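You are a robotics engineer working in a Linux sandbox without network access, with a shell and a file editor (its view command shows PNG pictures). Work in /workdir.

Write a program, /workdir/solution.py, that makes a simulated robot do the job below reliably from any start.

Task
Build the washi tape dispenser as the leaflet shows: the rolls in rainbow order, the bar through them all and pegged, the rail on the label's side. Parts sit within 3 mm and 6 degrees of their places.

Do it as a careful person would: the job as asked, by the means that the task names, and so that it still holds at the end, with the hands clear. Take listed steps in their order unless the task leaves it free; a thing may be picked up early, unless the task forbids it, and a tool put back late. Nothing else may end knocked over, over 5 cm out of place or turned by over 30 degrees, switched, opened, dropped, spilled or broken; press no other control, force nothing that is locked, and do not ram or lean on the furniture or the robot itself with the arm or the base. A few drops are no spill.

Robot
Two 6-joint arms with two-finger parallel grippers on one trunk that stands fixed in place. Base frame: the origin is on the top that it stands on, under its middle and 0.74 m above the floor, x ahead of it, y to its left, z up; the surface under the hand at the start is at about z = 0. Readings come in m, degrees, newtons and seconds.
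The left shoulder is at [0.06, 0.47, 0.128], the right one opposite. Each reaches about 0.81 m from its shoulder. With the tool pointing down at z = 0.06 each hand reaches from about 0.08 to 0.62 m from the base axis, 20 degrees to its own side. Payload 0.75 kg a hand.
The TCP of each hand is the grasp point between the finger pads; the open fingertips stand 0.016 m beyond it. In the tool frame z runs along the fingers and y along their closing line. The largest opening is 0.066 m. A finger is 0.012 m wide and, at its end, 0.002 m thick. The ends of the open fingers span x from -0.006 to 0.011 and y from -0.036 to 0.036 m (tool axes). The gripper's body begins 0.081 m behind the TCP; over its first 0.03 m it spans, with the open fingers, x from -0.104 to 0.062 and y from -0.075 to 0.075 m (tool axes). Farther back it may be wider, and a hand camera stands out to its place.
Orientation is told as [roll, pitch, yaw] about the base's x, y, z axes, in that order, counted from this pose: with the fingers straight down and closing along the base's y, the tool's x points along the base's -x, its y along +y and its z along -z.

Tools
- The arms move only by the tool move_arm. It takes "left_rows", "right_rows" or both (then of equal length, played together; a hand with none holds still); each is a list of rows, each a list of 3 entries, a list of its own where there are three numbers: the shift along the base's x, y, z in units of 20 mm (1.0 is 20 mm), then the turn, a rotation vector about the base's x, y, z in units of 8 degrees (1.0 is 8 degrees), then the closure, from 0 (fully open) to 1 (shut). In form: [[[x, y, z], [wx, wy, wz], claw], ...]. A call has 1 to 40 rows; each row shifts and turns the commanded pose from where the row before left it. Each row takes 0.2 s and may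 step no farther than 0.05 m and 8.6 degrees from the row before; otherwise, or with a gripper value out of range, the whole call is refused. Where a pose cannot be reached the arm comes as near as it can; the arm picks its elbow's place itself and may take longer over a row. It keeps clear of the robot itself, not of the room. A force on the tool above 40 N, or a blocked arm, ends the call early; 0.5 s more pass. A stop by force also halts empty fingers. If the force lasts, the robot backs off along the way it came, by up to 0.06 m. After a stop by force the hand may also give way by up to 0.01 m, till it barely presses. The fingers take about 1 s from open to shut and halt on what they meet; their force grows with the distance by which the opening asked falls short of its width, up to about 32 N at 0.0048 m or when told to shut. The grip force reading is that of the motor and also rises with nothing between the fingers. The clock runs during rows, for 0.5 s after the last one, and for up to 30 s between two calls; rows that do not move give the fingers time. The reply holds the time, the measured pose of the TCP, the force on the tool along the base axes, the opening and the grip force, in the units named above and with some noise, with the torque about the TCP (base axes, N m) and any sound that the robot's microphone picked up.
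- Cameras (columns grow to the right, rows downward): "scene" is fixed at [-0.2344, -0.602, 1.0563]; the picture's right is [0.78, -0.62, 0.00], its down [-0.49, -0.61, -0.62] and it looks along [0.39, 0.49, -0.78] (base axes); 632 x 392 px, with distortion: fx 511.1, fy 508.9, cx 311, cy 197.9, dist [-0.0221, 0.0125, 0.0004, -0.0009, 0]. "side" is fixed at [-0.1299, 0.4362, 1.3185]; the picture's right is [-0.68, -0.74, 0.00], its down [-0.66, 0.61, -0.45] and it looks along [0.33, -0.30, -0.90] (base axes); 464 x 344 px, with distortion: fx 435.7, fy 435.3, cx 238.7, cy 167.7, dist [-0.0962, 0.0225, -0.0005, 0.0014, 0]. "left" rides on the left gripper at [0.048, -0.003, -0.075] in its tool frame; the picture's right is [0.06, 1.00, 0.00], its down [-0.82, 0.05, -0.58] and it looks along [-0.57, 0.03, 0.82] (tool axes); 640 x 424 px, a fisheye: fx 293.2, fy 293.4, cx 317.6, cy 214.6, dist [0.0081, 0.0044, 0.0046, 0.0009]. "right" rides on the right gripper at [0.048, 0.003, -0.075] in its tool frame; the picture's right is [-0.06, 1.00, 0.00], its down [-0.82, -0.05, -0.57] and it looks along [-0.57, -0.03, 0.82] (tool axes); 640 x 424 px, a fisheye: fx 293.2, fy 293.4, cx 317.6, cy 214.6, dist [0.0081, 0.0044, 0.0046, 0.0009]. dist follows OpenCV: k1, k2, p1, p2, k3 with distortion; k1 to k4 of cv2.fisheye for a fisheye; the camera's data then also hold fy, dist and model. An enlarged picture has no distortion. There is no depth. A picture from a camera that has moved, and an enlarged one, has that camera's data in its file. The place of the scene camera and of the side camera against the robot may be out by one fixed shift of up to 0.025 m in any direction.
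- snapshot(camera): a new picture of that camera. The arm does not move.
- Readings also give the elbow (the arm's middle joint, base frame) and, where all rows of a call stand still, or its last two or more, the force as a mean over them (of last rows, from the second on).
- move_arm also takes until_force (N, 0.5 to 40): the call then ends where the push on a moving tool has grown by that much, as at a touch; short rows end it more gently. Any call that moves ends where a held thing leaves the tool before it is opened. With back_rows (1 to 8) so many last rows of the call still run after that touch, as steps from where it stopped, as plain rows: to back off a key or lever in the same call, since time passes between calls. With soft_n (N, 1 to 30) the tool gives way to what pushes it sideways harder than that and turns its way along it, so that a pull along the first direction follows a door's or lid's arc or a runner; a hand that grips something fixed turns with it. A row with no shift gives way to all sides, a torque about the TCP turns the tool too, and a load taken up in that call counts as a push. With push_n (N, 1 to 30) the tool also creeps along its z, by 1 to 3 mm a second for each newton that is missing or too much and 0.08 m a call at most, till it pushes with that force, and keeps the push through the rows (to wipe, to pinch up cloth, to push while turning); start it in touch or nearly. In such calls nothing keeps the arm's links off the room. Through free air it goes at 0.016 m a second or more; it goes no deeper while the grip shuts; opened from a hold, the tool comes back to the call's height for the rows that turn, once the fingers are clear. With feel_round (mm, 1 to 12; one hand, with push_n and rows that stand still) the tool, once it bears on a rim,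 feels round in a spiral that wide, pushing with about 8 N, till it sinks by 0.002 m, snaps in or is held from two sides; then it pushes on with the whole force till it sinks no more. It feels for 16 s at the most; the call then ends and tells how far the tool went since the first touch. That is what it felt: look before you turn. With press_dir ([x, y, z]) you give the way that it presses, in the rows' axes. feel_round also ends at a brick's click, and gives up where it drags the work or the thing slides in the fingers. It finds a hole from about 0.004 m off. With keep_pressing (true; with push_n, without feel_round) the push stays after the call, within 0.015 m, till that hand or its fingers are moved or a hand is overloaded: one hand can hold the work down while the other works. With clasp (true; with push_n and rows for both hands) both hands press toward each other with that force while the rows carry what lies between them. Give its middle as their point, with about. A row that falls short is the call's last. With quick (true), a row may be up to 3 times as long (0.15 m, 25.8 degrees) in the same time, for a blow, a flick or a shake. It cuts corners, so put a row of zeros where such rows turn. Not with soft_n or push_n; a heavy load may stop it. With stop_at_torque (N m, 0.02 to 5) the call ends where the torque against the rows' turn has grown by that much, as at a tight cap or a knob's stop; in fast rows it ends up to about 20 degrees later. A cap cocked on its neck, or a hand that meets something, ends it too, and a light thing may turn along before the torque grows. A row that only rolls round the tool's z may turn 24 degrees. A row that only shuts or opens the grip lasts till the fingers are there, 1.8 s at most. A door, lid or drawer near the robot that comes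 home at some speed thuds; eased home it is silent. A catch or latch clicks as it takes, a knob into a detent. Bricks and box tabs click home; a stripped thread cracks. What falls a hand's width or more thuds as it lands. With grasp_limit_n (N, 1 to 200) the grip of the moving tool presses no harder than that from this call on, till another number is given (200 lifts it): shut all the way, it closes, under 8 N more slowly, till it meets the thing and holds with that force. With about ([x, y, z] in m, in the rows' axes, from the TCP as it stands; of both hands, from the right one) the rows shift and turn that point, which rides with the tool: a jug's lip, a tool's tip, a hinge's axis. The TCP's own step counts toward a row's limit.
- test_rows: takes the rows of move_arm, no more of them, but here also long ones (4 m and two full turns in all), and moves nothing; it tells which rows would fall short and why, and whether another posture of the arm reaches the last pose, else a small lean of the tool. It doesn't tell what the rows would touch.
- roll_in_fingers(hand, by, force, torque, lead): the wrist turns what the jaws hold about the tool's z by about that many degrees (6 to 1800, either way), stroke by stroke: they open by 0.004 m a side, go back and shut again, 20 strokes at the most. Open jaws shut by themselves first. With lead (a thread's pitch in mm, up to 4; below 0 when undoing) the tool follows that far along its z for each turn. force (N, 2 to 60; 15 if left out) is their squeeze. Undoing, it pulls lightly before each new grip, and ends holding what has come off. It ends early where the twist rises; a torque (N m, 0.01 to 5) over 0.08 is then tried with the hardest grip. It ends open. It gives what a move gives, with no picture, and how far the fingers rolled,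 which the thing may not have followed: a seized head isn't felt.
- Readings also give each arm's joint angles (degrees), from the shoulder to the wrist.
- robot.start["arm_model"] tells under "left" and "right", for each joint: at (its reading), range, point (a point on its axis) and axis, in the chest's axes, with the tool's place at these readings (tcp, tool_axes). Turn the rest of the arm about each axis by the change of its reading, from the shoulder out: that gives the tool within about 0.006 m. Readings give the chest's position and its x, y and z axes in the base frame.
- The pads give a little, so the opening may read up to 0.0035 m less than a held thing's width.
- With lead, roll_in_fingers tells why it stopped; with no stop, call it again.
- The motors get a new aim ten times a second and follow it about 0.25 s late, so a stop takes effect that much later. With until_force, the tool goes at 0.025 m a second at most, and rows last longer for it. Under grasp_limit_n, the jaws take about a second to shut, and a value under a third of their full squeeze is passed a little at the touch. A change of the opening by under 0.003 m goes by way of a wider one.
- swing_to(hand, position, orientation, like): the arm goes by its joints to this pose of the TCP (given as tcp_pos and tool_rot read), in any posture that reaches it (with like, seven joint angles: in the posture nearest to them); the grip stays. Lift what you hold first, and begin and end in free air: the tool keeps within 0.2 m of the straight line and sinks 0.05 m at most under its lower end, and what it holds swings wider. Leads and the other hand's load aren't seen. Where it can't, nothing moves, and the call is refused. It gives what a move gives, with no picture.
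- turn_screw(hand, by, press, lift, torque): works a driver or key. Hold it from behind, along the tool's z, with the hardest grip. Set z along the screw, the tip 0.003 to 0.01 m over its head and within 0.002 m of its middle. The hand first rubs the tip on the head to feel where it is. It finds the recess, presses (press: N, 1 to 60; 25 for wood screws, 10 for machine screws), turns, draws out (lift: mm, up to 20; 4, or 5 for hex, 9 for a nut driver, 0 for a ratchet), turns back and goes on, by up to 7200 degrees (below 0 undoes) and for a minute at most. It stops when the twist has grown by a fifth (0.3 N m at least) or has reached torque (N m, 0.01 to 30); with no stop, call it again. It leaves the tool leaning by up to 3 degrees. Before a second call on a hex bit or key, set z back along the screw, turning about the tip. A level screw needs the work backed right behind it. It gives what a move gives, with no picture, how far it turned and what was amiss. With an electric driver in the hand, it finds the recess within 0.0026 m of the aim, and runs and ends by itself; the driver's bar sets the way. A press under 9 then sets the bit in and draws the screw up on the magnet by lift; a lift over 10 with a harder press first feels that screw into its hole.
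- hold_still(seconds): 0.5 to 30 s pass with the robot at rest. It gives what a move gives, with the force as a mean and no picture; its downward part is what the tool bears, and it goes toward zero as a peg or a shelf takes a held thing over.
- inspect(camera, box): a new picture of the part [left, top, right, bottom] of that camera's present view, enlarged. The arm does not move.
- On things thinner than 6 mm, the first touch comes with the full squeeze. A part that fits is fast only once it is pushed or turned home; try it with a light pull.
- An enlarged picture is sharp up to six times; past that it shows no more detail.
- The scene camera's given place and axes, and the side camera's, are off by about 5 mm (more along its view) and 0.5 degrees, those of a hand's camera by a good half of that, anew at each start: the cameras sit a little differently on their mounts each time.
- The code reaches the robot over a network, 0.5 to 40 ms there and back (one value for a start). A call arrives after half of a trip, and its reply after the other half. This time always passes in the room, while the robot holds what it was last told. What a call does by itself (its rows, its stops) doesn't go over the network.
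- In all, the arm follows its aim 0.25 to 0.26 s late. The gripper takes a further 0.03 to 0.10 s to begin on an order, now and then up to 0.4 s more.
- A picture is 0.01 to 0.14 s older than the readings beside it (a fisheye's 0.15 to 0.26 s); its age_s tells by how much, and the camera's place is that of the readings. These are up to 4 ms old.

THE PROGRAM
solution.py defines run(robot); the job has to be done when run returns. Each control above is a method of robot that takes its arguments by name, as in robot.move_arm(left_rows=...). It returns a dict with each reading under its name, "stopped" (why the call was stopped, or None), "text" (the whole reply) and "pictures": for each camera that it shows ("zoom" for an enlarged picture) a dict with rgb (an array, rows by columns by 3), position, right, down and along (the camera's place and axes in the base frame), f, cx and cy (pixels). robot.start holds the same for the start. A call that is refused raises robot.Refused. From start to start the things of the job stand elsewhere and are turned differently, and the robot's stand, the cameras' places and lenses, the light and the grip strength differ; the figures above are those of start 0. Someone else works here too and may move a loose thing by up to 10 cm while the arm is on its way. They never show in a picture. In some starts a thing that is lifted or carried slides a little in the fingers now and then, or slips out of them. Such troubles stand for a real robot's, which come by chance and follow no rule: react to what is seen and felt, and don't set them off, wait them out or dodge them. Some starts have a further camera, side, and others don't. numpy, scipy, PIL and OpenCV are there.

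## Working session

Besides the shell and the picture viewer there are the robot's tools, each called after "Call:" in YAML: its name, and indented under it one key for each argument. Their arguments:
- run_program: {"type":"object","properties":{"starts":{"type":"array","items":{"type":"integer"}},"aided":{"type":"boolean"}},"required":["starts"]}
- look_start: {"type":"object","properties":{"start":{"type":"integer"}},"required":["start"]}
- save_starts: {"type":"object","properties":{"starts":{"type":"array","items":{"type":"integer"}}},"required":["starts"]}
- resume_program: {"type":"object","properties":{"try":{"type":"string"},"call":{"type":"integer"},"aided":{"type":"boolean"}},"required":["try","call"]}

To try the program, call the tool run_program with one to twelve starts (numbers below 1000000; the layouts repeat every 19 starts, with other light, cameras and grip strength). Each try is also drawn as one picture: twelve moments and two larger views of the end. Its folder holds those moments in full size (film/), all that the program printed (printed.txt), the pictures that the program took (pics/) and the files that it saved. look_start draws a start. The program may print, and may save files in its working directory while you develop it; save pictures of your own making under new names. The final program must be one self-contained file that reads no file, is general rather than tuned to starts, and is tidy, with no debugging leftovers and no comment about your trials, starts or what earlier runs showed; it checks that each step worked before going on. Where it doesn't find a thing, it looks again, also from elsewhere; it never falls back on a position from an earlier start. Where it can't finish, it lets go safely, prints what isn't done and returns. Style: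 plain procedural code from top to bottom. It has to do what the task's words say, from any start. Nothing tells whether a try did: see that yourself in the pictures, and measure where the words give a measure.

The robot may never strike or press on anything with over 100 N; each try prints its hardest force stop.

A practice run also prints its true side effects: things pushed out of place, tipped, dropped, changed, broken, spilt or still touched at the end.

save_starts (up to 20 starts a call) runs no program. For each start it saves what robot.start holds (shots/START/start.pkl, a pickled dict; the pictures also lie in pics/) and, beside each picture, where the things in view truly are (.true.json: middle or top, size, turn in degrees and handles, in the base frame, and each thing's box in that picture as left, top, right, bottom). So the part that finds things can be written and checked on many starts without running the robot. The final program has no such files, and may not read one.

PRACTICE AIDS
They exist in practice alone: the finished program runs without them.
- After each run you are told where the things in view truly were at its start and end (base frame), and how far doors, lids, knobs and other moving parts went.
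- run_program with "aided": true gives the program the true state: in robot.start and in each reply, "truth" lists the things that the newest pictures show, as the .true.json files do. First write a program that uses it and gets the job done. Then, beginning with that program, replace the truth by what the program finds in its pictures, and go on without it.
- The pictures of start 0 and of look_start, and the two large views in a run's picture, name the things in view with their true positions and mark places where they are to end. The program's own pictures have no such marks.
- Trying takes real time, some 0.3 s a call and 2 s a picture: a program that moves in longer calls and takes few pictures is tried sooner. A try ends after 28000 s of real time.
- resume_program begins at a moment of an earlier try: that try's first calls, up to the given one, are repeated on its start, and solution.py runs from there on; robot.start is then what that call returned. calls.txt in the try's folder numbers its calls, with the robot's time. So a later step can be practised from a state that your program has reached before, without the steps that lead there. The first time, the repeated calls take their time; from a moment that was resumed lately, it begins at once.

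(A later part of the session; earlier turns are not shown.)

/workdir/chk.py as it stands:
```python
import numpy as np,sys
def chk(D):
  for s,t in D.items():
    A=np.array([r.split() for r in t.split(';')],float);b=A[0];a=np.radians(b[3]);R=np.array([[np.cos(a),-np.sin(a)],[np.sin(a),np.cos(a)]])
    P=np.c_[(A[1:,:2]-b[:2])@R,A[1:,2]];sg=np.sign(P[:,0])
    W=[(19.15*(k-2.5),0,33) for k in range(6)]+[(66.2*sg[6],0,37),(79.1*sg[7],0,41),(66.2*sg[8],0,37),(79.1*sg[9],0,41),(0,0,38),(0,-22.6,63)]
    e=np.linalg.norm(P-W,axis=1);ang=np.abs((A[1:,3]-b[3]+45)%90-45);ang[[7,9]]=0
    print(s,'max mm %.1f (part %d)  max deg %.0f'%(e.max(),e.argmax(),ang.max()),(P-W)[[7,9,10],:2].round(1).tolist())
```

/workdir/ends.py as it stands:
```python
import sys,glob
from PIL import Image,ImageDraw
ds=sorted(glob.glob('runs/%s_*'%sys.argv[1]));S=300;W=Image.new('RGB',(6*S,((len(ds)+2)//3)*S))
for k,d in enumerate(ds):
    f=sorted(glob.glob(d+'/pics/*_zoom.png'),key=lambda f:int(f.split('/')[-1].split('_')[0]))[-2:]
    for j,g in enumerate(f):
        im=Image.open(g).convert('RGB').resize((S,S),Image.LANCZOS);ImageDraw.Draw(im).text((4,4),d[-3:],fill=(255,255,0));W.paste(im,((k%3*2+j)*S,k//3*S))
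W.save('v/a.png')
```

View /workdir/v/a.png

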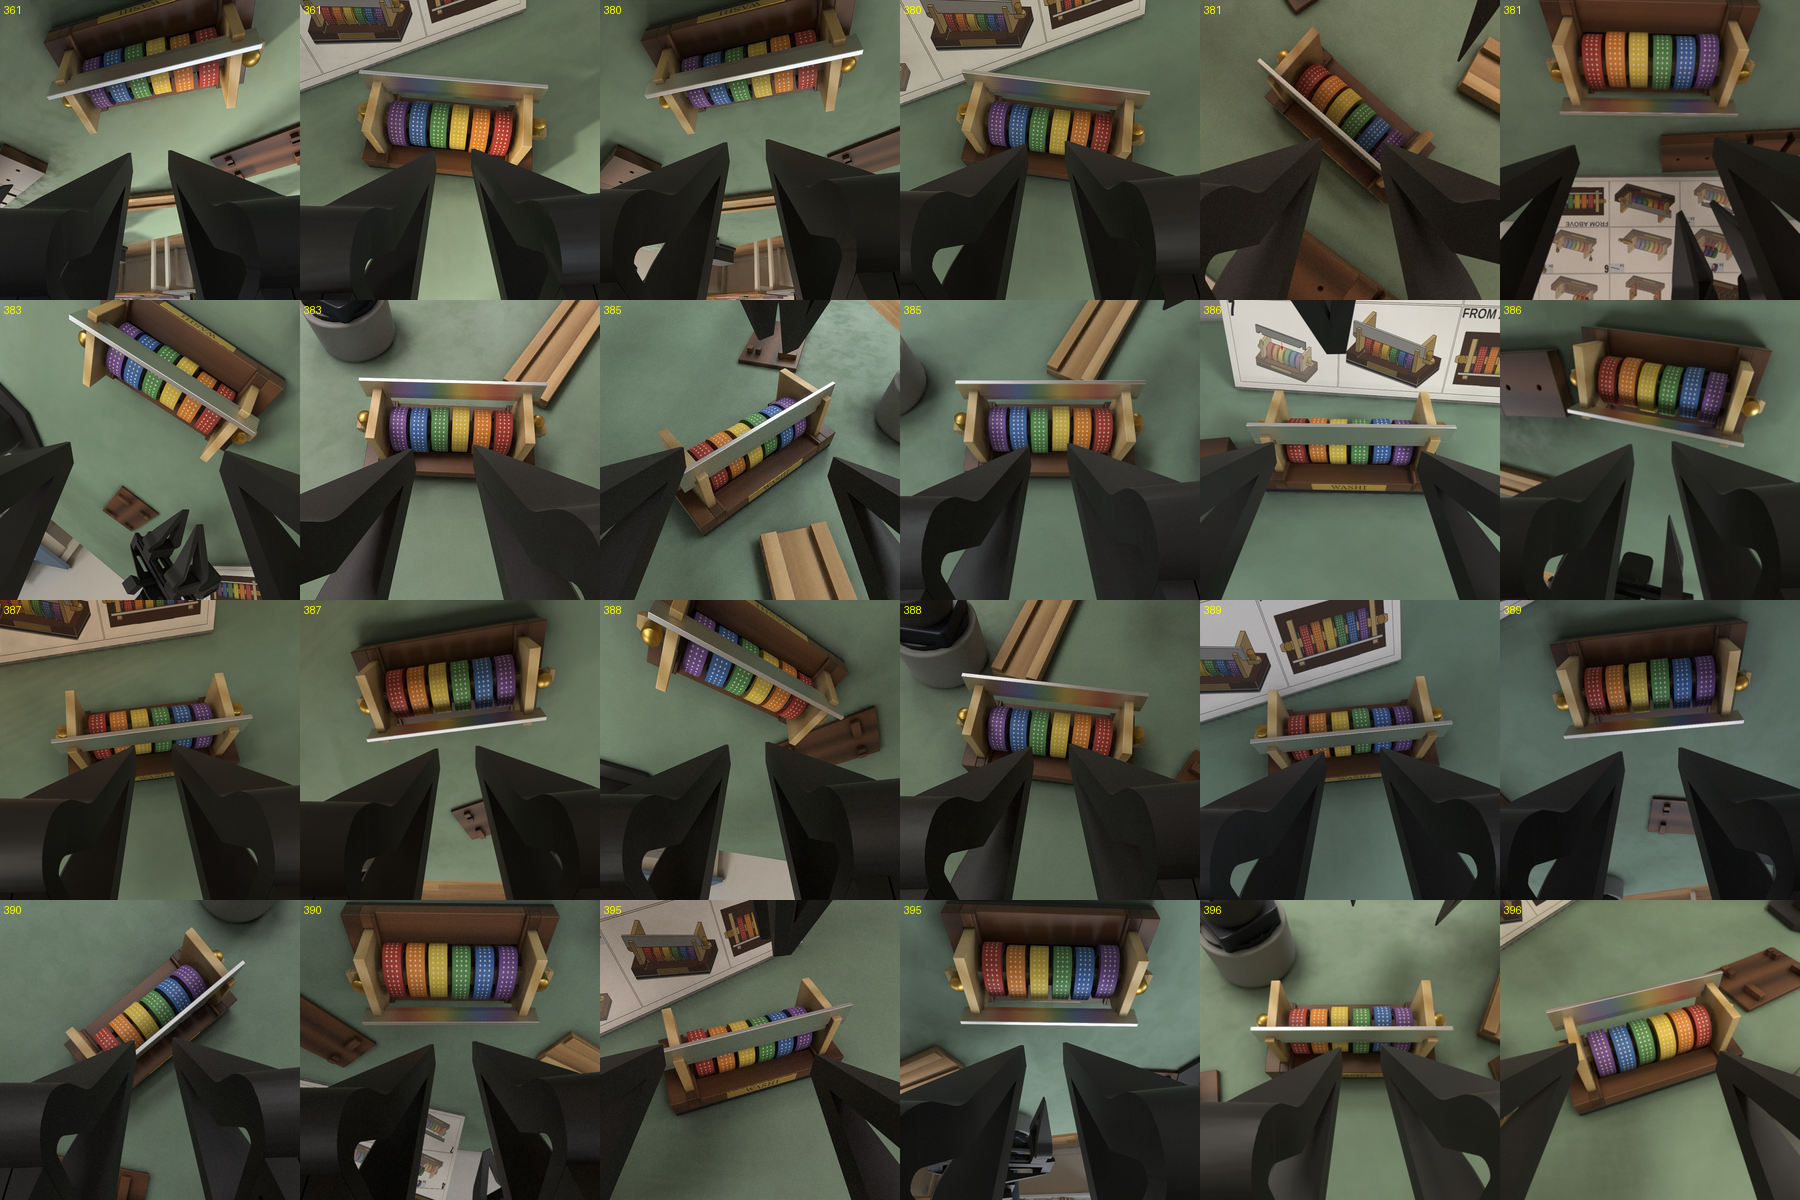

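Call:
run_program:
  starts: [382,384,391,392,393,394,397,398,399,402,409,414]

```text
start 382: the program ran to its end; ended at 1042 s after 770 calls; force stops 0; side effects: none; picture: runs/054_start382/film.png
truly, at the start (base frame, m): dispenser base middle [0.139, 0.013, 0.015], turned 105.0 degrees; dotted tape roll middle [0.227, 0.277, 0.029], turned 168.0 degrees; dotted tape roll middle [0.259, 0.424, 0.029], turned 168.0 degrees; dotted tape roll middle [0.205, 0.179, 0.029], turned 168.0 degrees; dotted tape roll middle [0.237, 0.326, 0.029], turned 168.0 degrees; dotted tape roll middle [0.216, 0.228, 0.029], turned 168.0 degrees; dotted tape roll middle [0.248, 0.375, 0.029], turned 168.0 degrees; end cheek middle [0.358, 0.368, 0.035], turned -81.0 degrees; lock peg middle [0.467, 0.084, 0.006], turned -78.0 degrees; end cheek middle [0.366, 0.314, 0.035], turned -81.0 degrees; lock peg middle [0.483, 0.111, 0.006], turned -16.0 degrees; spindle bar middle [0.339, -0.162, 0.018], turned -84.0 degrees; notched rail middle [0.391, -0.157, 0.016], turned -84.0 degrees; parts holder middle [0.37, 0.294, 0.011], turned -81.0 degrees; roll holder middle [0.231, 0.302, 0.007], turned -102.0 degrees; bar rest middle [0.365, -0.159, 0.007], turned -84.0 degrees
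truly, at the end (base frame, m): dispenser base middle [0.139, 0.014, 0.015], turned 105.0 degrees; dotted tape roll middle [0.151, -0.033, 0.033], turned 15.0 degrees; dotted tape roll middle [0.147, -0.014, 0.033], turned -165.0 degrees; dotted tape roll middle [0.142, 0.004, 0.033], turned -165.0 degrees; dotted tape roll middle [0.135, 0.022, 0.033], turned -165.0 degrees; dotted tape roll middle [0.132, 0.041, 0.033], turned -165.0 degrees; dotted tape roll middle [0.127, 0.06, 0.033], turned -165.0 degrees; end cheek middle [0.156, -0.05, 0.037], turned 105.0 degrees; lock peg middle [0.119, 0.091, 0.041], turned -169.0 degrees; end cheek middle [0.122, 0.077, 0.037], turned 105.0 degrees; lock peg middle [0.159, -0.063, 0.041], turned -82.0 degrees; spindle bar middle [0.139, 0.014, 0.038], turned 104.0 degrees; notched rail middle [0.16, 0.02, 0.063], turned 105.0 degrees; roll holder middle [0.232, 0.302, 0.007], turned -102.0 degrees; parts holder middle [0.37, 0.294, 0.011], turned -81.0 degrees; bar rest middle [0.365, -0.159, 0.007], turned -84.0 degrees
The dispenser is built.

start 384: the program ran to its end; ended at 1091 s after 785 calls; force stops 0; side effects: none; picture: runs/054_start384/film.png
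truly, at the start (base frame, m): dispenser base middle [0.313, -0.224, 0.015], turned -164.0 degrees; dotted tape roll middle [0.178, 0.131, 0.029], turned -166.0 degrees; dotted tape roll middle [0.142, 0.277, 0.029], turned -166.0 degrees; dotted tape roll middle [0.203, 0.034, 0.029], turned -166.0 degrees; dotted tape roll middle [0.166, 0.18, 0.029], turned -166.0 degrees; dotted tape roll middle [0.19, 0.083, 0.029], turned -166.0 degrees; dotted tape roll middle [0.154, 0.228, 0.029], turned -166.0 degrees; end cheek middle [0.291, 0.043, 0.035], turned -86.0 degrees; lock peg middle [0.133, 0.013, 0.006], turned -31.0 degrees; end cheek middle [0.295, -0.012, 0.035], turned -86.0 degrees; lock peg middle [0.152, -0.105, 0.006], turned 71.0 degrees; spindle bar middle [0.213, -0.453, 0.018], turned -58.0 degrees; notched rail middle [0.257, -0.426, 0.016], turned -58.0 degrees; parts holder middle [0.296, -0.031, 0.011], turned -86.0 degrees; roll holder middle [0.171, 0.155, 0.007], turned -76.0 degrees; leaflet middle [0.587, -0.157, 0.133], turned -85.0 degrees
truly, at the end (base frame, m): dispenser base middle [0.301, -0.227, 0.015], turned -165.0 degrees; dotted tape roll middle [0.347, -0.214, 0.033], turned 105.0 degrees; dotted tape roll middle [0.328, -0.219, 0.033], turned -75.0 degrees; dotted tape roll middle [0.31, -0.225, 0.033], turned 105.0 degrees; dotted tape roll middle [0.291, -0.229, 0.033], turned -75.0 degrees; dotted tape roll middle [0.273, -0.235, 0.033], turned 106.0 degrees; dotted tape roll middle [0.255, -0.241, 0.033], turned -75.0 degrees; end cheek middle [0.364, -0.21, 0.037], turned -165.0 degrees; lock peg middle [0.225, -0.248, 0.041], turned -155.0 degrees; end cheek middle [0.237, -0.245, 0.037], turned -165.0 degrees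; lock peg middle [0.377, -0.207, 0.041], turned 135.0 degrees; spindle bar middle [0.301, -0.228, 0.038], turned -165.0 degrees; notched rail middle [0.295, -0.205, 0.063], turned 16.0 degrees; bar rest middle [0.235, -0.44, 0.007], turned -58.0 degrees; roll holder middle [0.172, 0.156, 0.007], turned -76.0 degrees
The dispenser is built.

start 391: the program ran to its end; ended at 1219 s after 903 calls; force stops 0; side effects: none; picture: runs/054_start391/film.png
truly, at the start (base frame, m): dispenser base middle [0.418, -0.256, 0.015], turned -69.0 degrees; dotted tape roll middle [0.154, 0.188, 0.029], turned 165.0 degrees; dotted tape roll middle [0.192, 0.333, 0.029], turned 165.0 degrees; dotted tape roll middle [0.129, 0.091, 0.029], turned 165.0 degrees; dotted tape roll middle [0.167, 0.236, 0.029], turned 165.0 degrees; dotted tape roll middle [0.142, 0.139, 0.029], turned 165.0 degrees; dotted tape roll middle [0.179, 0.285, 0.029], turned 165.0 degrees; end cheek middle [0.359, 0.368, 0.035], turned -89.0 degrees; lock peg middle [0.438, 0.004, 0.006], turned -115.0 degrees; end cheek middle [0.36, 0.313, 0.035], turned -89.0 degrees; lock peg middle [0.425, 0.117, 0.006], turned 175.0 degrees; spindle bar middle [0.15, -0.175, 0.018], turned -85.0 degrees; notched rail middle [0.201, -0.171, 0.016], turned -85.0 degrees; parts holder middle [0.361, 0.293, 0.011], turned -89.0 degrees; bar rest middle [0.175, -0.173, 0.007], turned -85.0 degrees; roll holder middle [0.16, 0.212, 0.007], turned -105.0 degrees
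truly, at the end (base frame, m): dispenser base middle [0.419, -0.256, 0.015], turned -69.0 degrees; dotted tape roll middle [0.402, -0.211, 0.033], turned 21.0 degrees; dotted tape roll middle [0.408, -0.229, 0.033], turned 21.0 degrees; dotted tape roll middle [0.417, -0.246, 0.033], turned -159.0 degrees; dotted tape roll middle [0.424, -0.265, 0.033], turned -159.0 degrees; dotted tape roll middle [0.43, -0.283, 0.033], turned -159.0 degrees; dotted tape roll middle [0.435, -0.301, 0.033], turned 21.0 degrees; end cheek middle [0.397, -0.194, 0.037], turned -69.0 degrees; lock peg middle [0.392, -0.181, 0.041], turned 67.0 degrees; end cheek middle [0.442, -0.317, 0.037], turned -70.0 degrees; lock peg middle [0.447, -0.329, 0.041], turned -58.0 degrees; spindle bar middle [0.419, -0.255, 0.038], turned -70.0 degrees; notched rail middle [0.399, -0.263, 0.063], turned -70.0 degrees; parts holder middle [0.361, 0.293, 0.011], turned -89.0 degrees; roll holder middle [0.161, 0.212, 0.007], turned -104.0 degrees; bar rest middle [0.175, -0.173, 0.007], turned -85.0 degrees
the first peg is not where it was
The dispenser is built.

start 392: the program ran to its end; ended at 1064 s after 764 calls; force stops 0; side effects: none; picture: runs/054_start392/film.png
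truly, at the start (base frame, m): dispenser base middle [0.23, -0.048, 0.015], turned -8.0 degrees; dotted tape roll middle [0.225, 0.16, 0.029], turned -178.0 degrees; dotted tape roll middle [0.22, 0.31, 0.029], turned -178.0 degrees; dotted tape roll middle [0.228, 0.06, 0.029], turned -178.0 degrees; dotted tape roll middle [0.224, 0.21, 0.029], turned -178.0 degrees; dotted tape roll middle [0.227, 0.11, 0.029], turned -178.0 degrees; dotted tape roll middle [0.222, 0.26, 0.029], turned -178.0 degrees; end cheek middle [0.483, 0.204, 0.035], turned -94.0 degrees; lock peg middle [0.397, 0.187, 0.006], turned 4.0 degrees; end cheek middle [0.479, 0.149, 0.035], turned -94.0 degrees; lock peg middle [0.331, -0.317, 0.006], turned 94.0 degrees; spindle bar middle [0.237, -0.253, 0.018], turned -81.0 degrees; notched rail middle [0.288, -0.246, 0.016], turned -81.0 degrees; leaflet middle [0.525, -0.235, 0.133], turned -91.0 degrees; bar rest middle [0.262, -0.249, 0.007], turned -81.0 degrees; roll holder middle [0.223, 0.185, 0.007], turned -88.0 degrees
truly, at the end (base frame, m): dispenser base middle [0.234, -0.081, 0.015], turned 16.0 degrees; dotted tape roll middle [0.188, -0.094, 0.033], turned -73.0 degrees; dotted tape roll middle [0.207, -0.09, 0.033], turned -74.0 degrees; dotted tape roll middle [0.225, -0.083, 0.033], turned -73.0 degrees; dotted tape roll middle [0.244, -0.077, 0.033], turned 106.0 degrees; dotted tape roll middle [0.262, -0.074, 0.033], turned 106.0 degrees; dotted tape roll middle [0.281, -0.068, 0.033], turned -74.0 degrees; end cheek middle [0.298, -0.062, 0.037], turned 16.0 degrees; lock peg middle [0.311, -0.059, 0.041], turned 25.0 degrees; end cheek middle [0.171, -0.099, 0.037], turned 16.0 degrees; lock peg middle [0.159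, -0.103, 0.041], turned -153.0 degrees; spindle bar middle [0.235, -0.08, 0.038], turned -164.0 degrees; notched rail middle [0.241, -0.102, 0.063], turned -164.0 degrees; bar rest middle [0.262, -0.249, 0.007], turned -81.0 degrees; roll holder middle [0.224, 0.184, 0.007], turned -88.0 degrees; leaflet middle [0.525, -0.235, 0.133], turned -91.0 degrees
The dispenser is built.

start 393: the program ran to its end; ended at 1068 s after 763 calls; force stops 0; side effects: none; picture: runs/054_start393/film.png
truly, at the start (base frame, m): dispenser base middle [0.208, -0.013, 0.015], turned 169.0 degrees; dotted tape roll middle [0.162, 0.201, 0.029], turned -163.0 degrees; dotted tape roll middle [0.118, 0.344, 0.029], turned -163.0 degrees; dotted tape roll middle [0.191, 0.105, 0.029], turned -163.0 degrees; dotted tape roll middle [0.147, 0.249, 0.029], turned -163.0 degrees; dotted tape roll middle [0.177, 0.153, 0.029], turned -163.0 degrees; dotted tape roll middle [0.133, 0.297, 0.029], turned -163.0 degrees; end cheek middle [0.372, 0.296, 0.035], turned -117.0 degrees; lock peg middle [0.317, 0.008, 0.006], turned 64.0 degrees; end cheek middle [0.347, 0.247, 0.035], turned -117.0 degrees; lock peg middle [0.225, -0.111, 0.006], turned 26.0 degrees; spindle bar middle [0.1, -0.301, 0.018], turned -55.0 degrees; notched rail middle [0.142, -0.271, 0.016], turned -55.0 degrees; leaflet middle [0.561, 0.019, 0.133], turned -81.0 degrees; parts holder middle [0.338, 0.229, 0.011], turned -117.0 degrees; roll holder middle [0.154, 0.225, 0.007], turned -73.0 degrees
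truly, at the end (base frame, m): dispenser base middle [0.219, -0.025, 0.015], turned 147.0 degrees; dotted tape roll middle [0.259, -0.052, 0.033], turned 57.0 degrees; dotted tape roll middle [0.242, -0.041, 0.033], turned 57.0 degrees; dotted tape roll middle [0.227, -0.031, 0.033], turned 57.0 degrees; dotted tape roll middle [0.21, -0.02, 0.033], turned 57.0 degrees; dotted tape roll middle [0.195, -0.008, 0.033], turned -123.0 degrees; dotted tape roll middle [0.178, 0.002, 0.033], turned -124.0 degrees; end cheek middle [0.274, -0.06, 0.037], turned 147.0 degrees; lock peg middle [0.285, -0.067, 0.041], turned 162.0 degrees; end cheek middle [0.164, 0.012, 0.037], turned 147.0 degrees; lock peg middle [0.152, 0.02, 0.041], turned 142.0 degrees; spindle bar middle [0.219, -0.024, 0.038], turned 147.0 degrees; notched rail middle [0.232, -0.005, 0.063], turned 146.0 degrees; bar rest middle [0.12, -0.286, 0.007], turned -55.0 degrees; parts holder middle [0.34, 0.234, 0.011], turned -117.0 degrees; roll holder middle [0.155, 0.225, 0.007], turned -73.0 degrees
The dispenser is built.

start 394: the program ran to its end; ended at 1172 s after 846 calls; force stops 0; side effects: none; picture: runs/054_start394/film.png
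truly, at the start (base frame, m): dispenser base middle [0.391, -0.175, 0.015], turned 85.0 degrees; dotted tape roll middle [0.153, 0.174, 0.029], turned 165.0 degrees; dotted tape roll middle [0.19, 0.32, 0.029], turned 165.0 degrees; dotted tape roll middle [0.127, 0.078, 0.029], turned 165.0 degrees; dotted tape roll middle [0.165, 0.223, 0.029], turned 165.0 degrees; dotted tape roll middle [0.14, 0.126, 0.029], turned 165.0 degrees; dotted tape roll middle [0.178, 0.271, 0.029], turned 165.0 degrees; end cheek middle [0.35, 0.252, 0.035], turned -60.0 degrees; lock peg middle [0.493, 0.276, 0.006], turned 177.0 degrees; end cheek middle [0.378, 0.205, 0.035], turned -60.0 degrees; lock peg middle [0.284, 0.504, 0.006], turned 62.0 degrees; spindle bar middle [0.15, -0.164, 0.018], turned -91.0 degrees; notched rail middle [0.202, -0.164, 0.016], turned -91.0 degrees; parts holder middle [0.388, 0.187, 0.011], turned -60.0 degrees; bar rest middle [0.176, -0.164, 0.007], turned -91.0 degrees; roll holder middle [0.158, 0.199, 0.007], turned -105.0 degrees
truly, at the end (base frame, m): dispenser base middle [0.393, -0.172, 0.015], turned 86.0 degrees; dotted tape roll middle [0.389, -0.22, 0.033], turned 176.0 degrees; dotted tape roll middle [0.391, -0.202, 0.033], turned 176.0 degrees; dotted tape roll middle [0.392, -0.183, 0.033], turned -4.0 degrees; dotted tape roll middle [0.393, -0.163, 0.033], turned 176.0 degrees; dotted tape roll middle [0.395, -0.143, 0.033], turned -4.0 degrees; dotted tape roll middle [0.397, -0.124, 0.033], turned -5.0 degrees; end cheek middle [0.399, -0.107, 0.037], turned 86.0 degrees; lock peg middle [0.389, -0.253, 0.041], turned -84.0 degrees; end cheek middle [0.389, -0.238, 0.037], turned 86.0 degrees; lock peg middle [0.401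, -0.094, 0.041], turned -81.0 degrees; spindle bar middle [0.395, -0.173, 0.038], turned -94.0 degrees; notched rail middle [0.417, -0.174, 0.063], turned 86.0 degrees; roll holder middle [0.16, 0.198, 0.007], turned -105.0 degrees; parts holder middle [0.388, 0.187, 0.011], turned -60.0 degrees; bar rest middle [0.176, -0.164, 0.007], turned -90.0 degrees
The dispenser is built.

start 397: the program ran to its end; ended at 988 s after 720 calls; force stops 0; side effects: none; picture: runs/054_start397/film.png
truly, at the start (base frame, m): dispenser base middle [0.188, -0.088, 0.015], turned -158.0 degrees; dotted tape roll middle [0.281, 0.199, 0.029], turned 158.0 degrees; dotted tape roll middle [0.338, 0.338, 0.029], turned 158.0 degrees; dotted tape roll middle [0.243, 0.107, 0.029], turned 158.0 degrees; dotted tape roll middle [0.3, 0.245, 0.029], turned 158.0 degrees; dotted tape roll middle [0.262, 0.153, 0.029], turned 158.0 degrees; dotted tape roll middle [0.319, 0.292, 0.029], turned 158.0 degrees; end cheek middle [0.517, 0.263, 0.035], turned -121.0 degrees; lock peg middle [0.038, 0.253, 0.006], turned 47.0 degrees; end cheek middle [0.489, 0.216, 0.035], turned -121.0 degrees; lock peg middle [0.269, 0.01, 0.006], turned 47.0 degrees; spindle bar middle [0.171, -0.266, 0.018], turned -109.0 degrees; notched rail middle [0.22, -0.284, 0.016], turned -109.0 degrees; roll holder middle [0.29, 0.223, 0.007], turned -112.0 degrees; parts holder middle [0.479, 0.199, 0.011], turned -121.0 degrees; bar rest middle [0.196, -0.275, 0.007], turned -109.0 degrees
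truly, at the end (base frame, m): dispenser base middle [0.187, -0.087, 0.015], turned -158.0 degrees; dotted tape roll middle [0.231, -0.069, 0.033], turned -67.0 degrees; dotted tape roll middle [0.214, -0.077, 0.033], turned 112.0 degrees; dotted tape roll middle [0.197, -0.084, 0.033], turned 113.0 degrees; dotted tape roll middle [0.179, -0.091, 0.033], turned 113.0 degrees; dotted tape roll middle [0.161, -0.099, 0.033], turned 112.0 degrees; dotted tape roll middle [0.143, -0.105, 0.033], turned 112.0 degrees; end cheek middle [0.248, -0.062, 0.037], turned -158.0 degrees; lock peg middle [0.115, -0.118, 0.041], turned -145.0 degrees; end cheek middle [0.126, -0.113, 0.037], turned -158.0 degrees; lock peg middle [0.261, -0.059, 0.041], turned 35.0 degrees; spindle bar middle [0.187, -0.088, 0.038], turned 22.0 degrees; notched rail middle [0.179, -0.067, 0.063], turned 22.0 degrees; bar rest middle [0.196, -0.275, 0.007], turned -109.0 degrees; roll holder middle [0.292, 0.222, 0.007], turned -112.0 degrees; parts holder middle [0.479, 0.199, 0.011], turned -121.0 degrees
The dispenser is built.

start 398: the program ran to its end; ended at 1185 s after 848 calls; force stops 0; side effects: none; picture: runs/054_start398/film.png
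truly, at the start (base frame, m): dispenser base middle [0.322, -0.129, 0.015], turned -90.0 degrees; dotted tape roll middle [0.257, 0.119, 0.029], turned 177.0 degrees; dotted tape roll middle [0.265, 0.269, 0.029], turned 177.0 degrees; dotted tape roll middle [0.251, 0.02, 0.029], turned 177.0 degrees; dotted tape roll middle [0.26, 0.169, 0.029], turned 177.0 degrees; dotted tape roll middle [0.254, 0.069, 0.029], turned 177.0 degrees; dotted tape roll middle [0.262, 0.219, 0.029], turned 177.0 degrees; end cheek middle [0.383, 0.213, 0.035], turned -95.0 degrees; lock peg middle [0.378, 0.0, 0.006], turned 21.0 degrees; end cheek middle [0.378, 0.158, 0.035], turned -95.0 degrees; lock peg middle [0.139, 0.088, 0.006], turned 16.0 degrees; spindle bar middle [0.118, -0.247, 0.018], turned -98.0 degrees; notched rail middle [0.169, -0.254, 0.016], turned -98.0 degrees; parts holder middle [0.376, 0.139, 0.011], turned -95.0 degrees; roll holder middle [0.257, 0.144, 0.007], turned -93.0 degrees; bar rest middle [0.144, -0.251, 0.007], turned -98.0 degrees
truly, at the end (base frame, m): dispenser base middle [0.322, -0.129, 0.015], turned -90.0 degrees; dotted tape roll middle [0.323, -0.08, 0.033], turned -180.0 degrees; dotted tape roll middle [0.321, -0.1, 0.033], turned 1.0 degrees; dotted tape roll middle [0.322, -0.119, 0.033], turned -179.0 degrees; dotted tape roll middle [0.323, -0.138, 0.033], turned -180.0 degrees; dotted tape roll middle [0.323, -0.157, 0.033], turned -180.0 degrees; dotted tape roll middle [0.323, -0.177, 0.033], turned 0.0 degrees; end cheek middle [0.322, -0.195, 0.037], turned -90.0 degrees; lock peg middle [0.322, -0.05, 0.041], turned 99.0 degrees; end cheek middle [0.322, -0.062, 0.037], turned -90.0 degrees; lock peg middle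 [0.32, -0.208, 0.041], turned 103.0 degrees; spindle bar middle [0.322, -0.129, 0.038], turned 89.0 degrees; notched rail middle [0.3, -0.129, 0.063], turned 90.0 degrees; bar rest middle [0.144, -0.251, 0.007], turned -98.0 degrees; roll holder middle [0.258, 0.145, 0.007], turned -93.0 degrees; parts holder middle [0.376, 0.14, 0.011], turned -95.0 degrees
stopped in row 12 (left hand): the held thing left the tool
The dispenser is built.

start 399: the program ran to its end; ended at 1200 s after 867 calls; force stops 0; side effects: none; picture: runs/054_start399/film.png
truly, at the start (base frame, m): dispenser base middle [0.404, -0.126, 0.015], turned 51.0 degrees; dotted tape roll middle [0.163, 0.112, 0.029], turned 154.0 degrees; dotted tape roll middle [0.228, 0.247, 0.029], turned 154.0 degrees; dotted tape roll middle [0.119, 0.022, 0.029], turned 154.0 degrees; dotted tape roll middle [0.185, 0.157, 0.029], turned 154.0 degrees; dotted tape roll middle [0.141, 0.067, 0.029], turned 154.0 degrees; dotted tape roll middle [0.206, 0.202, 0.029], turned 154.0 degrees; end cheek middle [0.386, 0.324, 0.035], turned -87.0 degrees; lock peg middle [0.612, 0.285, 0.006], turned -123.0 degrees; end cheek middle [0.389, 0.269, 0.035], turned -87.0 degrees; lock peg middle [0.4, 0.477, 0.006], turned -46.0 degrees; spindle bar middle [0.127, -0.146, 0.018], turned -94.0 degrees; notched rail middle [0.179, -0.149, 0.016], turned -94.0 degrees; parts holder middle [0.39, 0.249, 0.011], turned -87.0 degrees; bar rest middle [0.153, -0.148, 0.007], turned -94.0 degrees; roll holder middle [0.173, 0.135, 0.007], turned -116.0 degrees
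truly, at the end (base frame, m): dispenser base middle [0.381, -0.118, 0.015], turned 61.0 degrees; dotted tape roll middle [0.357, -0.16, 0.033], turned -29.0 degrees; dotted tape roll middle [0.368, -0.144, 0.033], turned -29.0 degrees; dotted tape roll middle [0.377, -0.128, 0.033], turned 151.0 degrees; dotted tape roll middle [0.385, -0.11, 0.033], turned 151.0 degrees; dotted tape roll middle [0.395, -0.093, 0.033], turned 150.0 degrees; dotted tape roll middle [0.405, -0.077, 0.033], turned -29.0 degrees; end cheek middle [0.349, -0.176, 0.037], turned 61.0 degrees; lock peg middle [0.343, -0.188, 0.041], turned -107.0 degrees; end cheek middle [0.414, -0.061, 0.037], turned 61.0 degrees; lock peg middle [0.419, -0.05, 0.041], turned -110.0 degrees; spindle bar middle [0.381, -0.119, 0.038], turned -119.0 degrees; notched rail middle [0.402, -0.13, 0.063], turned -119.0 degrees; parts holder middle [0.39, 0.25, 0.011], turned -87.0 degrees; bar rest middle [0.153, -0.148, 0.007], turned -94.0 degrees; roll holder middle [0.174, 0.135, 0.007], turned -116.0 degrees
The dispenser is built.

start 402: the program ran to its end; ended at 961 s after 718 calls; force stops 0; side effects: none; picture: runs/054_start402/film.png
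truly, at the start (base frame, m): dispenser base middle [0.195, -0.084, 0.015], turned -152.0 degrees; dotted tape roll middle [0.245, 0.141, 0.029], turned 176.0 degrees; dotted tape roll middle [0.256, 0.291, 0.029], turned 176.0 degrees; dotted tape roll middle [0.237, 0.041, 0.029], turned 176.0 degrees; dotted tape roll middle [0.248, 0.191, 0.029], turned 176.0 degrees; dotted tape roll middle [0.241, 0.091, 0.029], turned 176.0 degrees; dotted tape roll middle [0.252, 0.241, 0.029], turned 176.0 degrees; end cheek middle [0.388, 0.255, 0.035], turned -84.0 degrees; lock peg middle [0.464, -0.026, 0.006], turned -118.0 degrees; end cheek middle [0.394, 0.201, 0.035], turned -84.0 degrees; lock peg middle [0.376, -0.11, 0.006], turned -7.0 degrees; spindle bar middle [0.344, -0.365, 0.018], turned -70.0 degrees; notched rail middle [0.393, -0.348, 0.016], turned -70.0 degrees; parts holder middle [0.396, 0.181, 0.011], turned -84.0 degrees; roll holder middle [0.246, 0.166, 0.007], turned -94.0 degrees; bar rest middle [0.369, -0.356, 0.007], turned -70.0 degrees
truly, at the end (base frame, m): dispenser base middle [0.194, -0.082, 0.015], turned -152.0 degrees; dotted tape roll middle [0.236, -0.059, 0.033], turned -62.0 degrees; dotted tape roll middle [0.22, -0.07, 0.033], turned 118.0 degrees; dotted tape roll middle [0.203, -0.079, 0.033], turned 118.0 degrees; dotted tape roll middle [0.186, -0.087, 0.033], turned 118.0 degrees; dotted tape roll middle [0.169, -0.097, 0.033], turned 118.0 degrees; dotted tape roll middle [0.151, -0.104, 0.033], turned -62.0 degrees; end cheek middle [0.136, -0.114, 0.037], turned -152.0 degrees; lock peg middle [0.264, -0.044, 0.041], turned -140.0 degrees; end cheek middle [0.252, -0.051, 0.037], turned -152.0 degrees;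 lock peg middle [0.125, -0.121, 0.041], turned 40.0 degrees; spindle bar middle [0.194, -0.083, 0.038], turned 29.0 degrees; notched rail middle [0.184, -0.062, 0.063], turned 28.0 degrees; bar rest middle [0.369, -0.356, 0.007], turned -70.0 degrees; roll holder middle [0.245, 0.166, 0.007], turned -94.0 degrees; parts holder middle [0.395, 0.183, 0.011], turned -84.0 degrees
The dispenser is built.

start 409: the program ran to its end; ended at 999 s after 769 calls; force stops 0; side effects: none; picture: runs/054_start409/film.png
truly, at the start (base frame, m): dispenser base middle [0.126, -0.153, 0.015], turned 109.0 degrees; dotted tape roll middle [0.218, 0.157, 0.029], turned 170.0 degrees; dotted tape roll middle [0.245, 0.305, 0.029], turned 170.0 degrees; dotted tape roll middle [0.201, 0.058, 0.029], turned 170.0 degrees; dotted tape roll middle [0.227, 0.206, 0.029], turned 170.0 degrees; dotted tape roll middle [0.21, 0.108, 0.029], turned 170.0 degrees; dotted tape roll middle [0.236, 0.255, 0.029], turned 170.0 degrees; end cheek middle [0.405, 0.253, 0.035], turned -90.0 degrees; lock peg middle [0.389, -0.052, 0.006], turned -142.0 degrees; end cheek middle [0.404, 0.198, 0.035], turned -90.0 degrees; lock peg middle [0.515, 0.178, 0.006], turned 173.0 degrees; spindle bar middle [0.261, -0.282, 0.018], turned -122.0 degrees; notched rail middle [0.305, -0.309, 0.016], turned -122.0 degrees; leaflet middle [0.539, -0.211, 0.133], turned -98.0 degrees; bar rest middle [0.283, -0.295, 0.007], turned -122.0 degrees; parts holder middle [0.404, 0.178, 0.011], turned -90.0 degrees
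truly, at the end (base frame, m): dispenser base middle [0.126, -0.153, 0.015], turned 109.0 degrees; dotted tape roll middle [0.143, -0.199, 0.033], turned -161.0 degrees; dotted tape roll middle [0.137, -0.18, 0.033], turned -161.0 degrees; dotted tape roll middle [0.129, -0.163, 0.033], turned 19.0 degrees; dotted tape roll middle [0.124, -0.144, 0.033], turned -161.0 degrees; dotted tape roll middle [0.118, -0.126, 0.033], turned -161.0 degrees; dotted tape roll middle [0.109, -0.108, 0.033], turned 19.0 degrees; end cheek middle [0.105, -0.091, 0.037], turned 109.0 degrees; lock peg middle [0.152, -0.229, 0.041], turned 122.0 degrees; end cheek middle [0.148, -0.215, 0.037], turned 109.0 degrees; lock peg middle [0.1, -0.079, 0.041], turned 119.0 degrees; spindle bar middle [0.127, -0.153, 0.038], turned 109.0 degrees; notched rail middle [0.148, -0.145, 0.063], turned 109.0 degrees; bar rest middle [0.282, -0.296, 0.007], turned -122.0 degrees; roll holder middle [0.224, 0.181, 0.007], turned -100.0 degrees; parts holder middle [0.404, 0.178, 0.011], turned -90.0 degrees
The dispenser is built.

start 414: the program ran to its end; ended at 1224 s after 881 calls; force stops 0; side effects: none; picture: runs/054_start414/film.png
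truly, at the start (base frame, m): dispenser base middle [0.341, -0.254, 0.015], turned -119.0 degrees; dotted tape roll middle [0.241, 0.1, 0.029], turned -172.0 degrees; dotted tape roll middle [0.221, 0.249, 0.029], turned -172.0 degrees; dotted tape roll middle [0.254, 0.001, 0.029], turned -172.0 degrees; dotted tape roll middle [0.234, 0.15, 0.029], turned -172.0 degrees; dotted tape roll middle [0.248, 0.051, 0.029], turned -172.0 degrees; dotted tape roll middle [0.227, 0.199, 0.029], turned -172.0 degrees; end cheek middle [0.411, 0.182, 0.035], turned -76.0 degrees; lock peg middle [0.113, 0.1, 0.006], turned 112.0 degrees; end cheek middle [0.424, 0.129, 0.035], turned -76.0 degrees; lock peg middle [0.346, 0.219, 0.006], turned -4.0 degrees; spindle bar middle [0.057, -0.286, 0.018], turned -114.0 degrees; notched rail middle [0.105, -0.307, 0.016], turned -114.0 degrees; roll holder middle [0.236, 0.125, 0.007], turned -82.0 degrees; parts holder middle [0.429, 0.109, 0.011], turned -76.0 degrees; leaflet middle [0.587, -0.24, 0.133], turned -91.0 degrees
truly, at the end (base frame, m): dispenser base middle [0.253, -0.298, 0.015], turned -109.0 degrees; dotted tape roll middle [0.27, -0.253, 0.033], turned 161.0 degrees; dotted tape roll middle [0.264, -0.271, 0.033], turned -19.0 degrees; dotted tape roll middle [0.257, -0.289, 0.033], turned 161.0 degrees; dotted tape roll middle [0.249, -0.307, 0.033], turned -19.0 degrees; dotted tape roll middle [0.245, -0.326, 0.033], turned 163.0 degrees; dotted tape roll middle [0.237, -0.343, 0.033], turned -19.0 degrees; end cheek middle [0.274, -0.236, 0.037], turned -109.0 degrees; lock peg middle [0.226, -0.374, 0.041], turned -98.0 degrees; end cheek middle [0.232, -0.361, 0.037], turned -109.0 degrees; lock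 peg middle [0.278, -0.224, 0.041], turned 84.0 degrees; spindle bar middle [0.252, -0.299, 0.038], turned -109.0 degrees; notched rail middle [0.231, -0.291, 0.063], turned -109.0 degrees; bar rest middle [0.081, -0.296, 0.007], turned -114.0 degrees; roll holder middle [0.239, 0.125, 0.007], turned -82.0 degrees; leaflet middle [0.587, -0.24, 0.133], turned -91.0 degrees
the base is not where it was
The dispenser is built.
```

```bash
cd /workdir && cat > c54.py <<'E'
from chk import chk
chk({382:"139 14 15 105;151 -33 33 15;147 -14 33 -165;142 4 33 -165;135 22 33 -165;132 41 33 -165;127 60 33 -165;156 -50 37 105;119 91 41 0;122 77 37 105;159 -63 41 0;139 14 38 104;160 20 63 105",
384:"301 -227 15 -165;347 -214 33 105;328 -219 33 -75;310 -225 33 105;291 -229 33 -75;273 -235 33 106;255 -241 33 -75;364 -210 37 -165;225 -248 41 0;237 -245 37 -165;377 -207 41 0;301 -228 38 -165;295 -205 63 16",
391:"419 -256 15 -69;402 -211 33 21;408 -229 33 21;417 -246 33 -159;424 -265 33 -159;430 -283 33 -159;435 -301 33 21;397 -194 37 -69;392 -181 41 0;442 -317 37 -70;447 -329 41 0;419 -255 38 -70;399 -263 63 -70",
392:"234 -81 15 16;188 -94 33 -73;207 -90 33 -74;225 -83 33 -73;244 -77 33 106;262 -74 33 106;281 -68 33 -74;298 -62 37 16;311 -59 41 0;171 -99 37 16;159 -103 41 0;235 -80 38 -164;241 -102 63 -164",
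393:"219 -25 15 147;259 -52 33 57;242 -41 33 57;227 -31 33 57;210 -20 33 57;195 -8 33 -123;178 2 33 -124;274 -60 37 147;285 -67 41 0;164 12 37 147;152 20 41 0;219 -24 38 147;232 -5 63 146",
394:"393 -172 15 86;389 -220 33 176;391 -202 33 176;392 -183 33 -4;393 -163 33 176;395 -143 33 -4;397 -124 33 -5;399 -107 37 86;389 -253 41 0;389 -238 37 86;401 -94 41 0;395 -173 38 -94;417 -174 63 86",
397:"187 -87 15 -158;231 -69 33 -67;214 -77 33 112;197 -84 33 113;179 -91 33 113;161 -99 33 112;143 -105 33 112;248 -62 37 -158;115 -118 41 0;126 -113 37 -158;261 -59 41 0;187 -88 38 22;179 -67 63 22",
398:"322 -129 15 -90;323 -80 33 -180;321 -100 33 1;322 -119 33 -179;323 -138 33 -180;323 -157 33 -180;323 -177 33 0;322 -195 37 -90;322 -50 41 0;322 -62 37 -90;320 -208 41 0;322 -129 38 89;300 -129 63 90",
399:"381 -118 15 61;357 -160 33 -29;368 -144 33 -29;377 -128 33 151;385 -110 33 151;395 -93 33 150;405 -77 33 -29;349 -176 37 61;343 -188 41 0;414 -61 37 61;419 -50 41 0;381 -119 38 -119;402 -130 63 -119",
402:"194 -82 15 -152;236 -59 33 -62;220 -70 33 118;203 -79 33 118;186 -87 33 118;169 -97 33 118;151 -104 33 -62;136 -114 37 -152;264 -44 41 0;252 -51 37 -152;125 -121 41 0;194 -83 38 29;184 -62 63 28",
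409:"126 -153 15 109;143 -199 33 -161;137 -180 33 -161;129 -163 33 19;124 -144 33 -161;118 -126 33 -161;109 -108 33 19;105 -91 37 109;152 -229 41 0;148 -215 37 109;100 -79 41 0;127 -153 38 109;148 -145 63 109",
414:"253 -298 15 -109;270 -253 33 161;264 -271 33 -19;257 -289 33 161;249 -307 33 -19;245 -326 33 163;237 -343 33 -19;274 -236 37 -109;226 -374 41 0;232 -361 37 -109;278 -224 41 0;252 -299 38 -109;231 -291 63 -109"})
E
./py c54.py; ./py ends.py 054; cmp solution.py runs/054_start414/solution.py && echo same; wc solution.py; grep -nE "open\(|truth|pickle|imwrite|\.save\(|np\.load|start [0-9]" solution.py; grep -nE "^(import|from) " solution.py
```

```text
382 max mm 2.0 (part 3)  max deg 1 [[0.5, -0.6], [-0.5, 0.6], [0.0, 0.0]]
384 max mm 1.6 (part 5)  max deg 1 [[-0.3, 0.6], [0.5, 0.4], [0.3, 1.0]]
391 max mm 1.8 (part 2)  max deg 1 [[-0.6, 1.7], [-0.9, -0.0], [-0.9, 0.4]]
392 max mm 1.6 (part 3)  max deg 1 [[1.0, -0.1], [0.9, -0.5], [1.2, 0.7]]
393 max mm 2.0 (part 9)  max deg 1 [[0.9, -0.7], [1.6, -1.2], [0.5, -0.8]]
394 max mm 2.6 (part 9)  max deg 1 [[-2.0, -1.7], [-0.7, -2.5], [-0.9, -2.1]]
397 max mm 1.9 (part 7)  max deg 1 [[-0.7, 1.8], [-0.0, 1.8], [0.4, 0.9]]
398 max mm 2.0 (part 9)  max deg 1 [[0.1, 0.0], [-0.1, -2.0], [0.0, 0.0]]
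399 max mm 1.7 (part 2)  max deg 1 [[-0.5, -0.7], [-1.2, -0.3], [-0.9, -0.5]]
402 max mm 2.0 (part 9)  max deg 1 [[-0.5, -0.7], [0.1, 2.0], [0.5, 0.9]]
409 max mm 1.7 (part 1)  max deg 0 [[-1.2, 0.2], [-0.7, 0.5], [-0.3, -0.9]]
414 max mm 1.7 (part 7)  max deg 2 [[1.5, -0.8], [1.0, -0.5], [1.3, -0.6]]
same
  2268  14645 109676 solution.py
1:import itertools
2:from types import SimpleNamespace as Record
4:import cv2
5:import numpy as np
6:from scipy.linalg import block_diag
7:from scipy.spatial import ConvexHull
8:from scipy.spatial.distance import cdist
```

View /workdir/v/a.png

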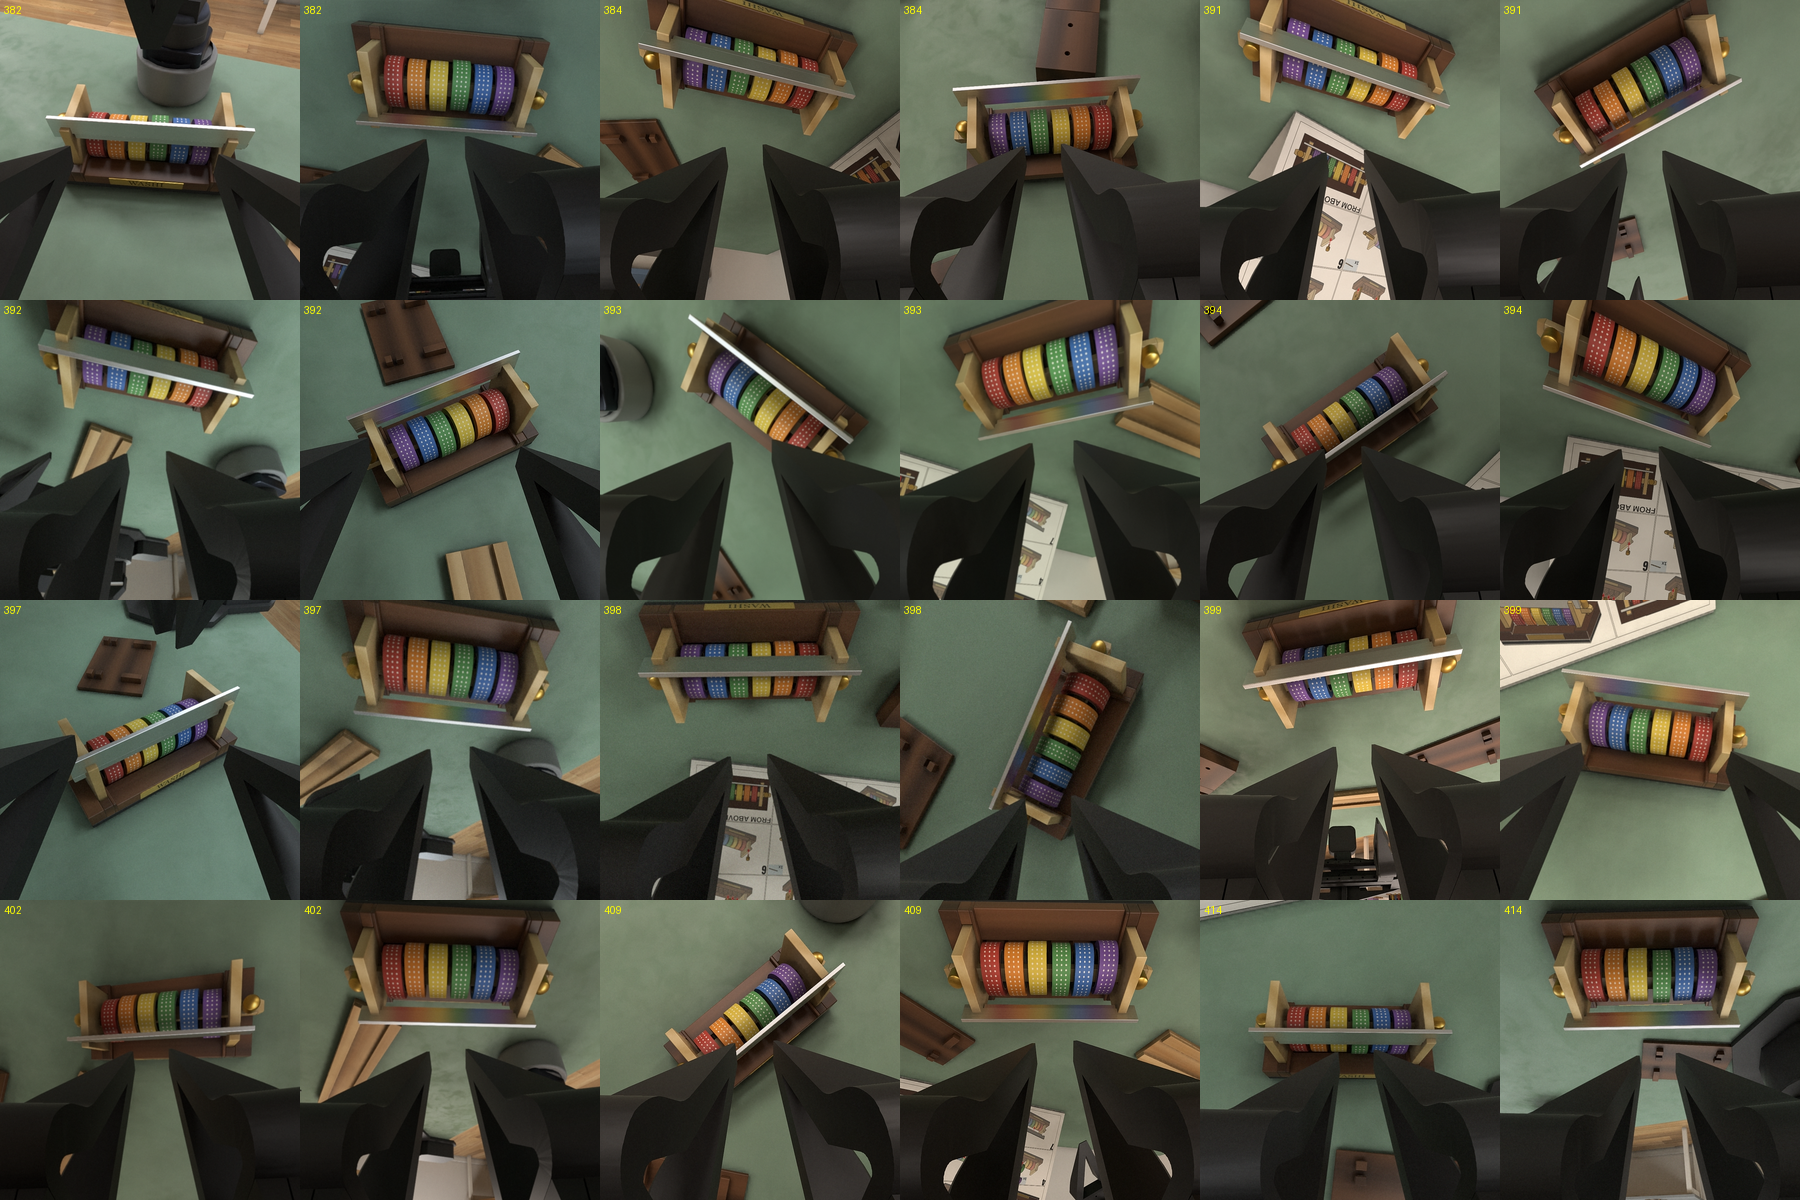

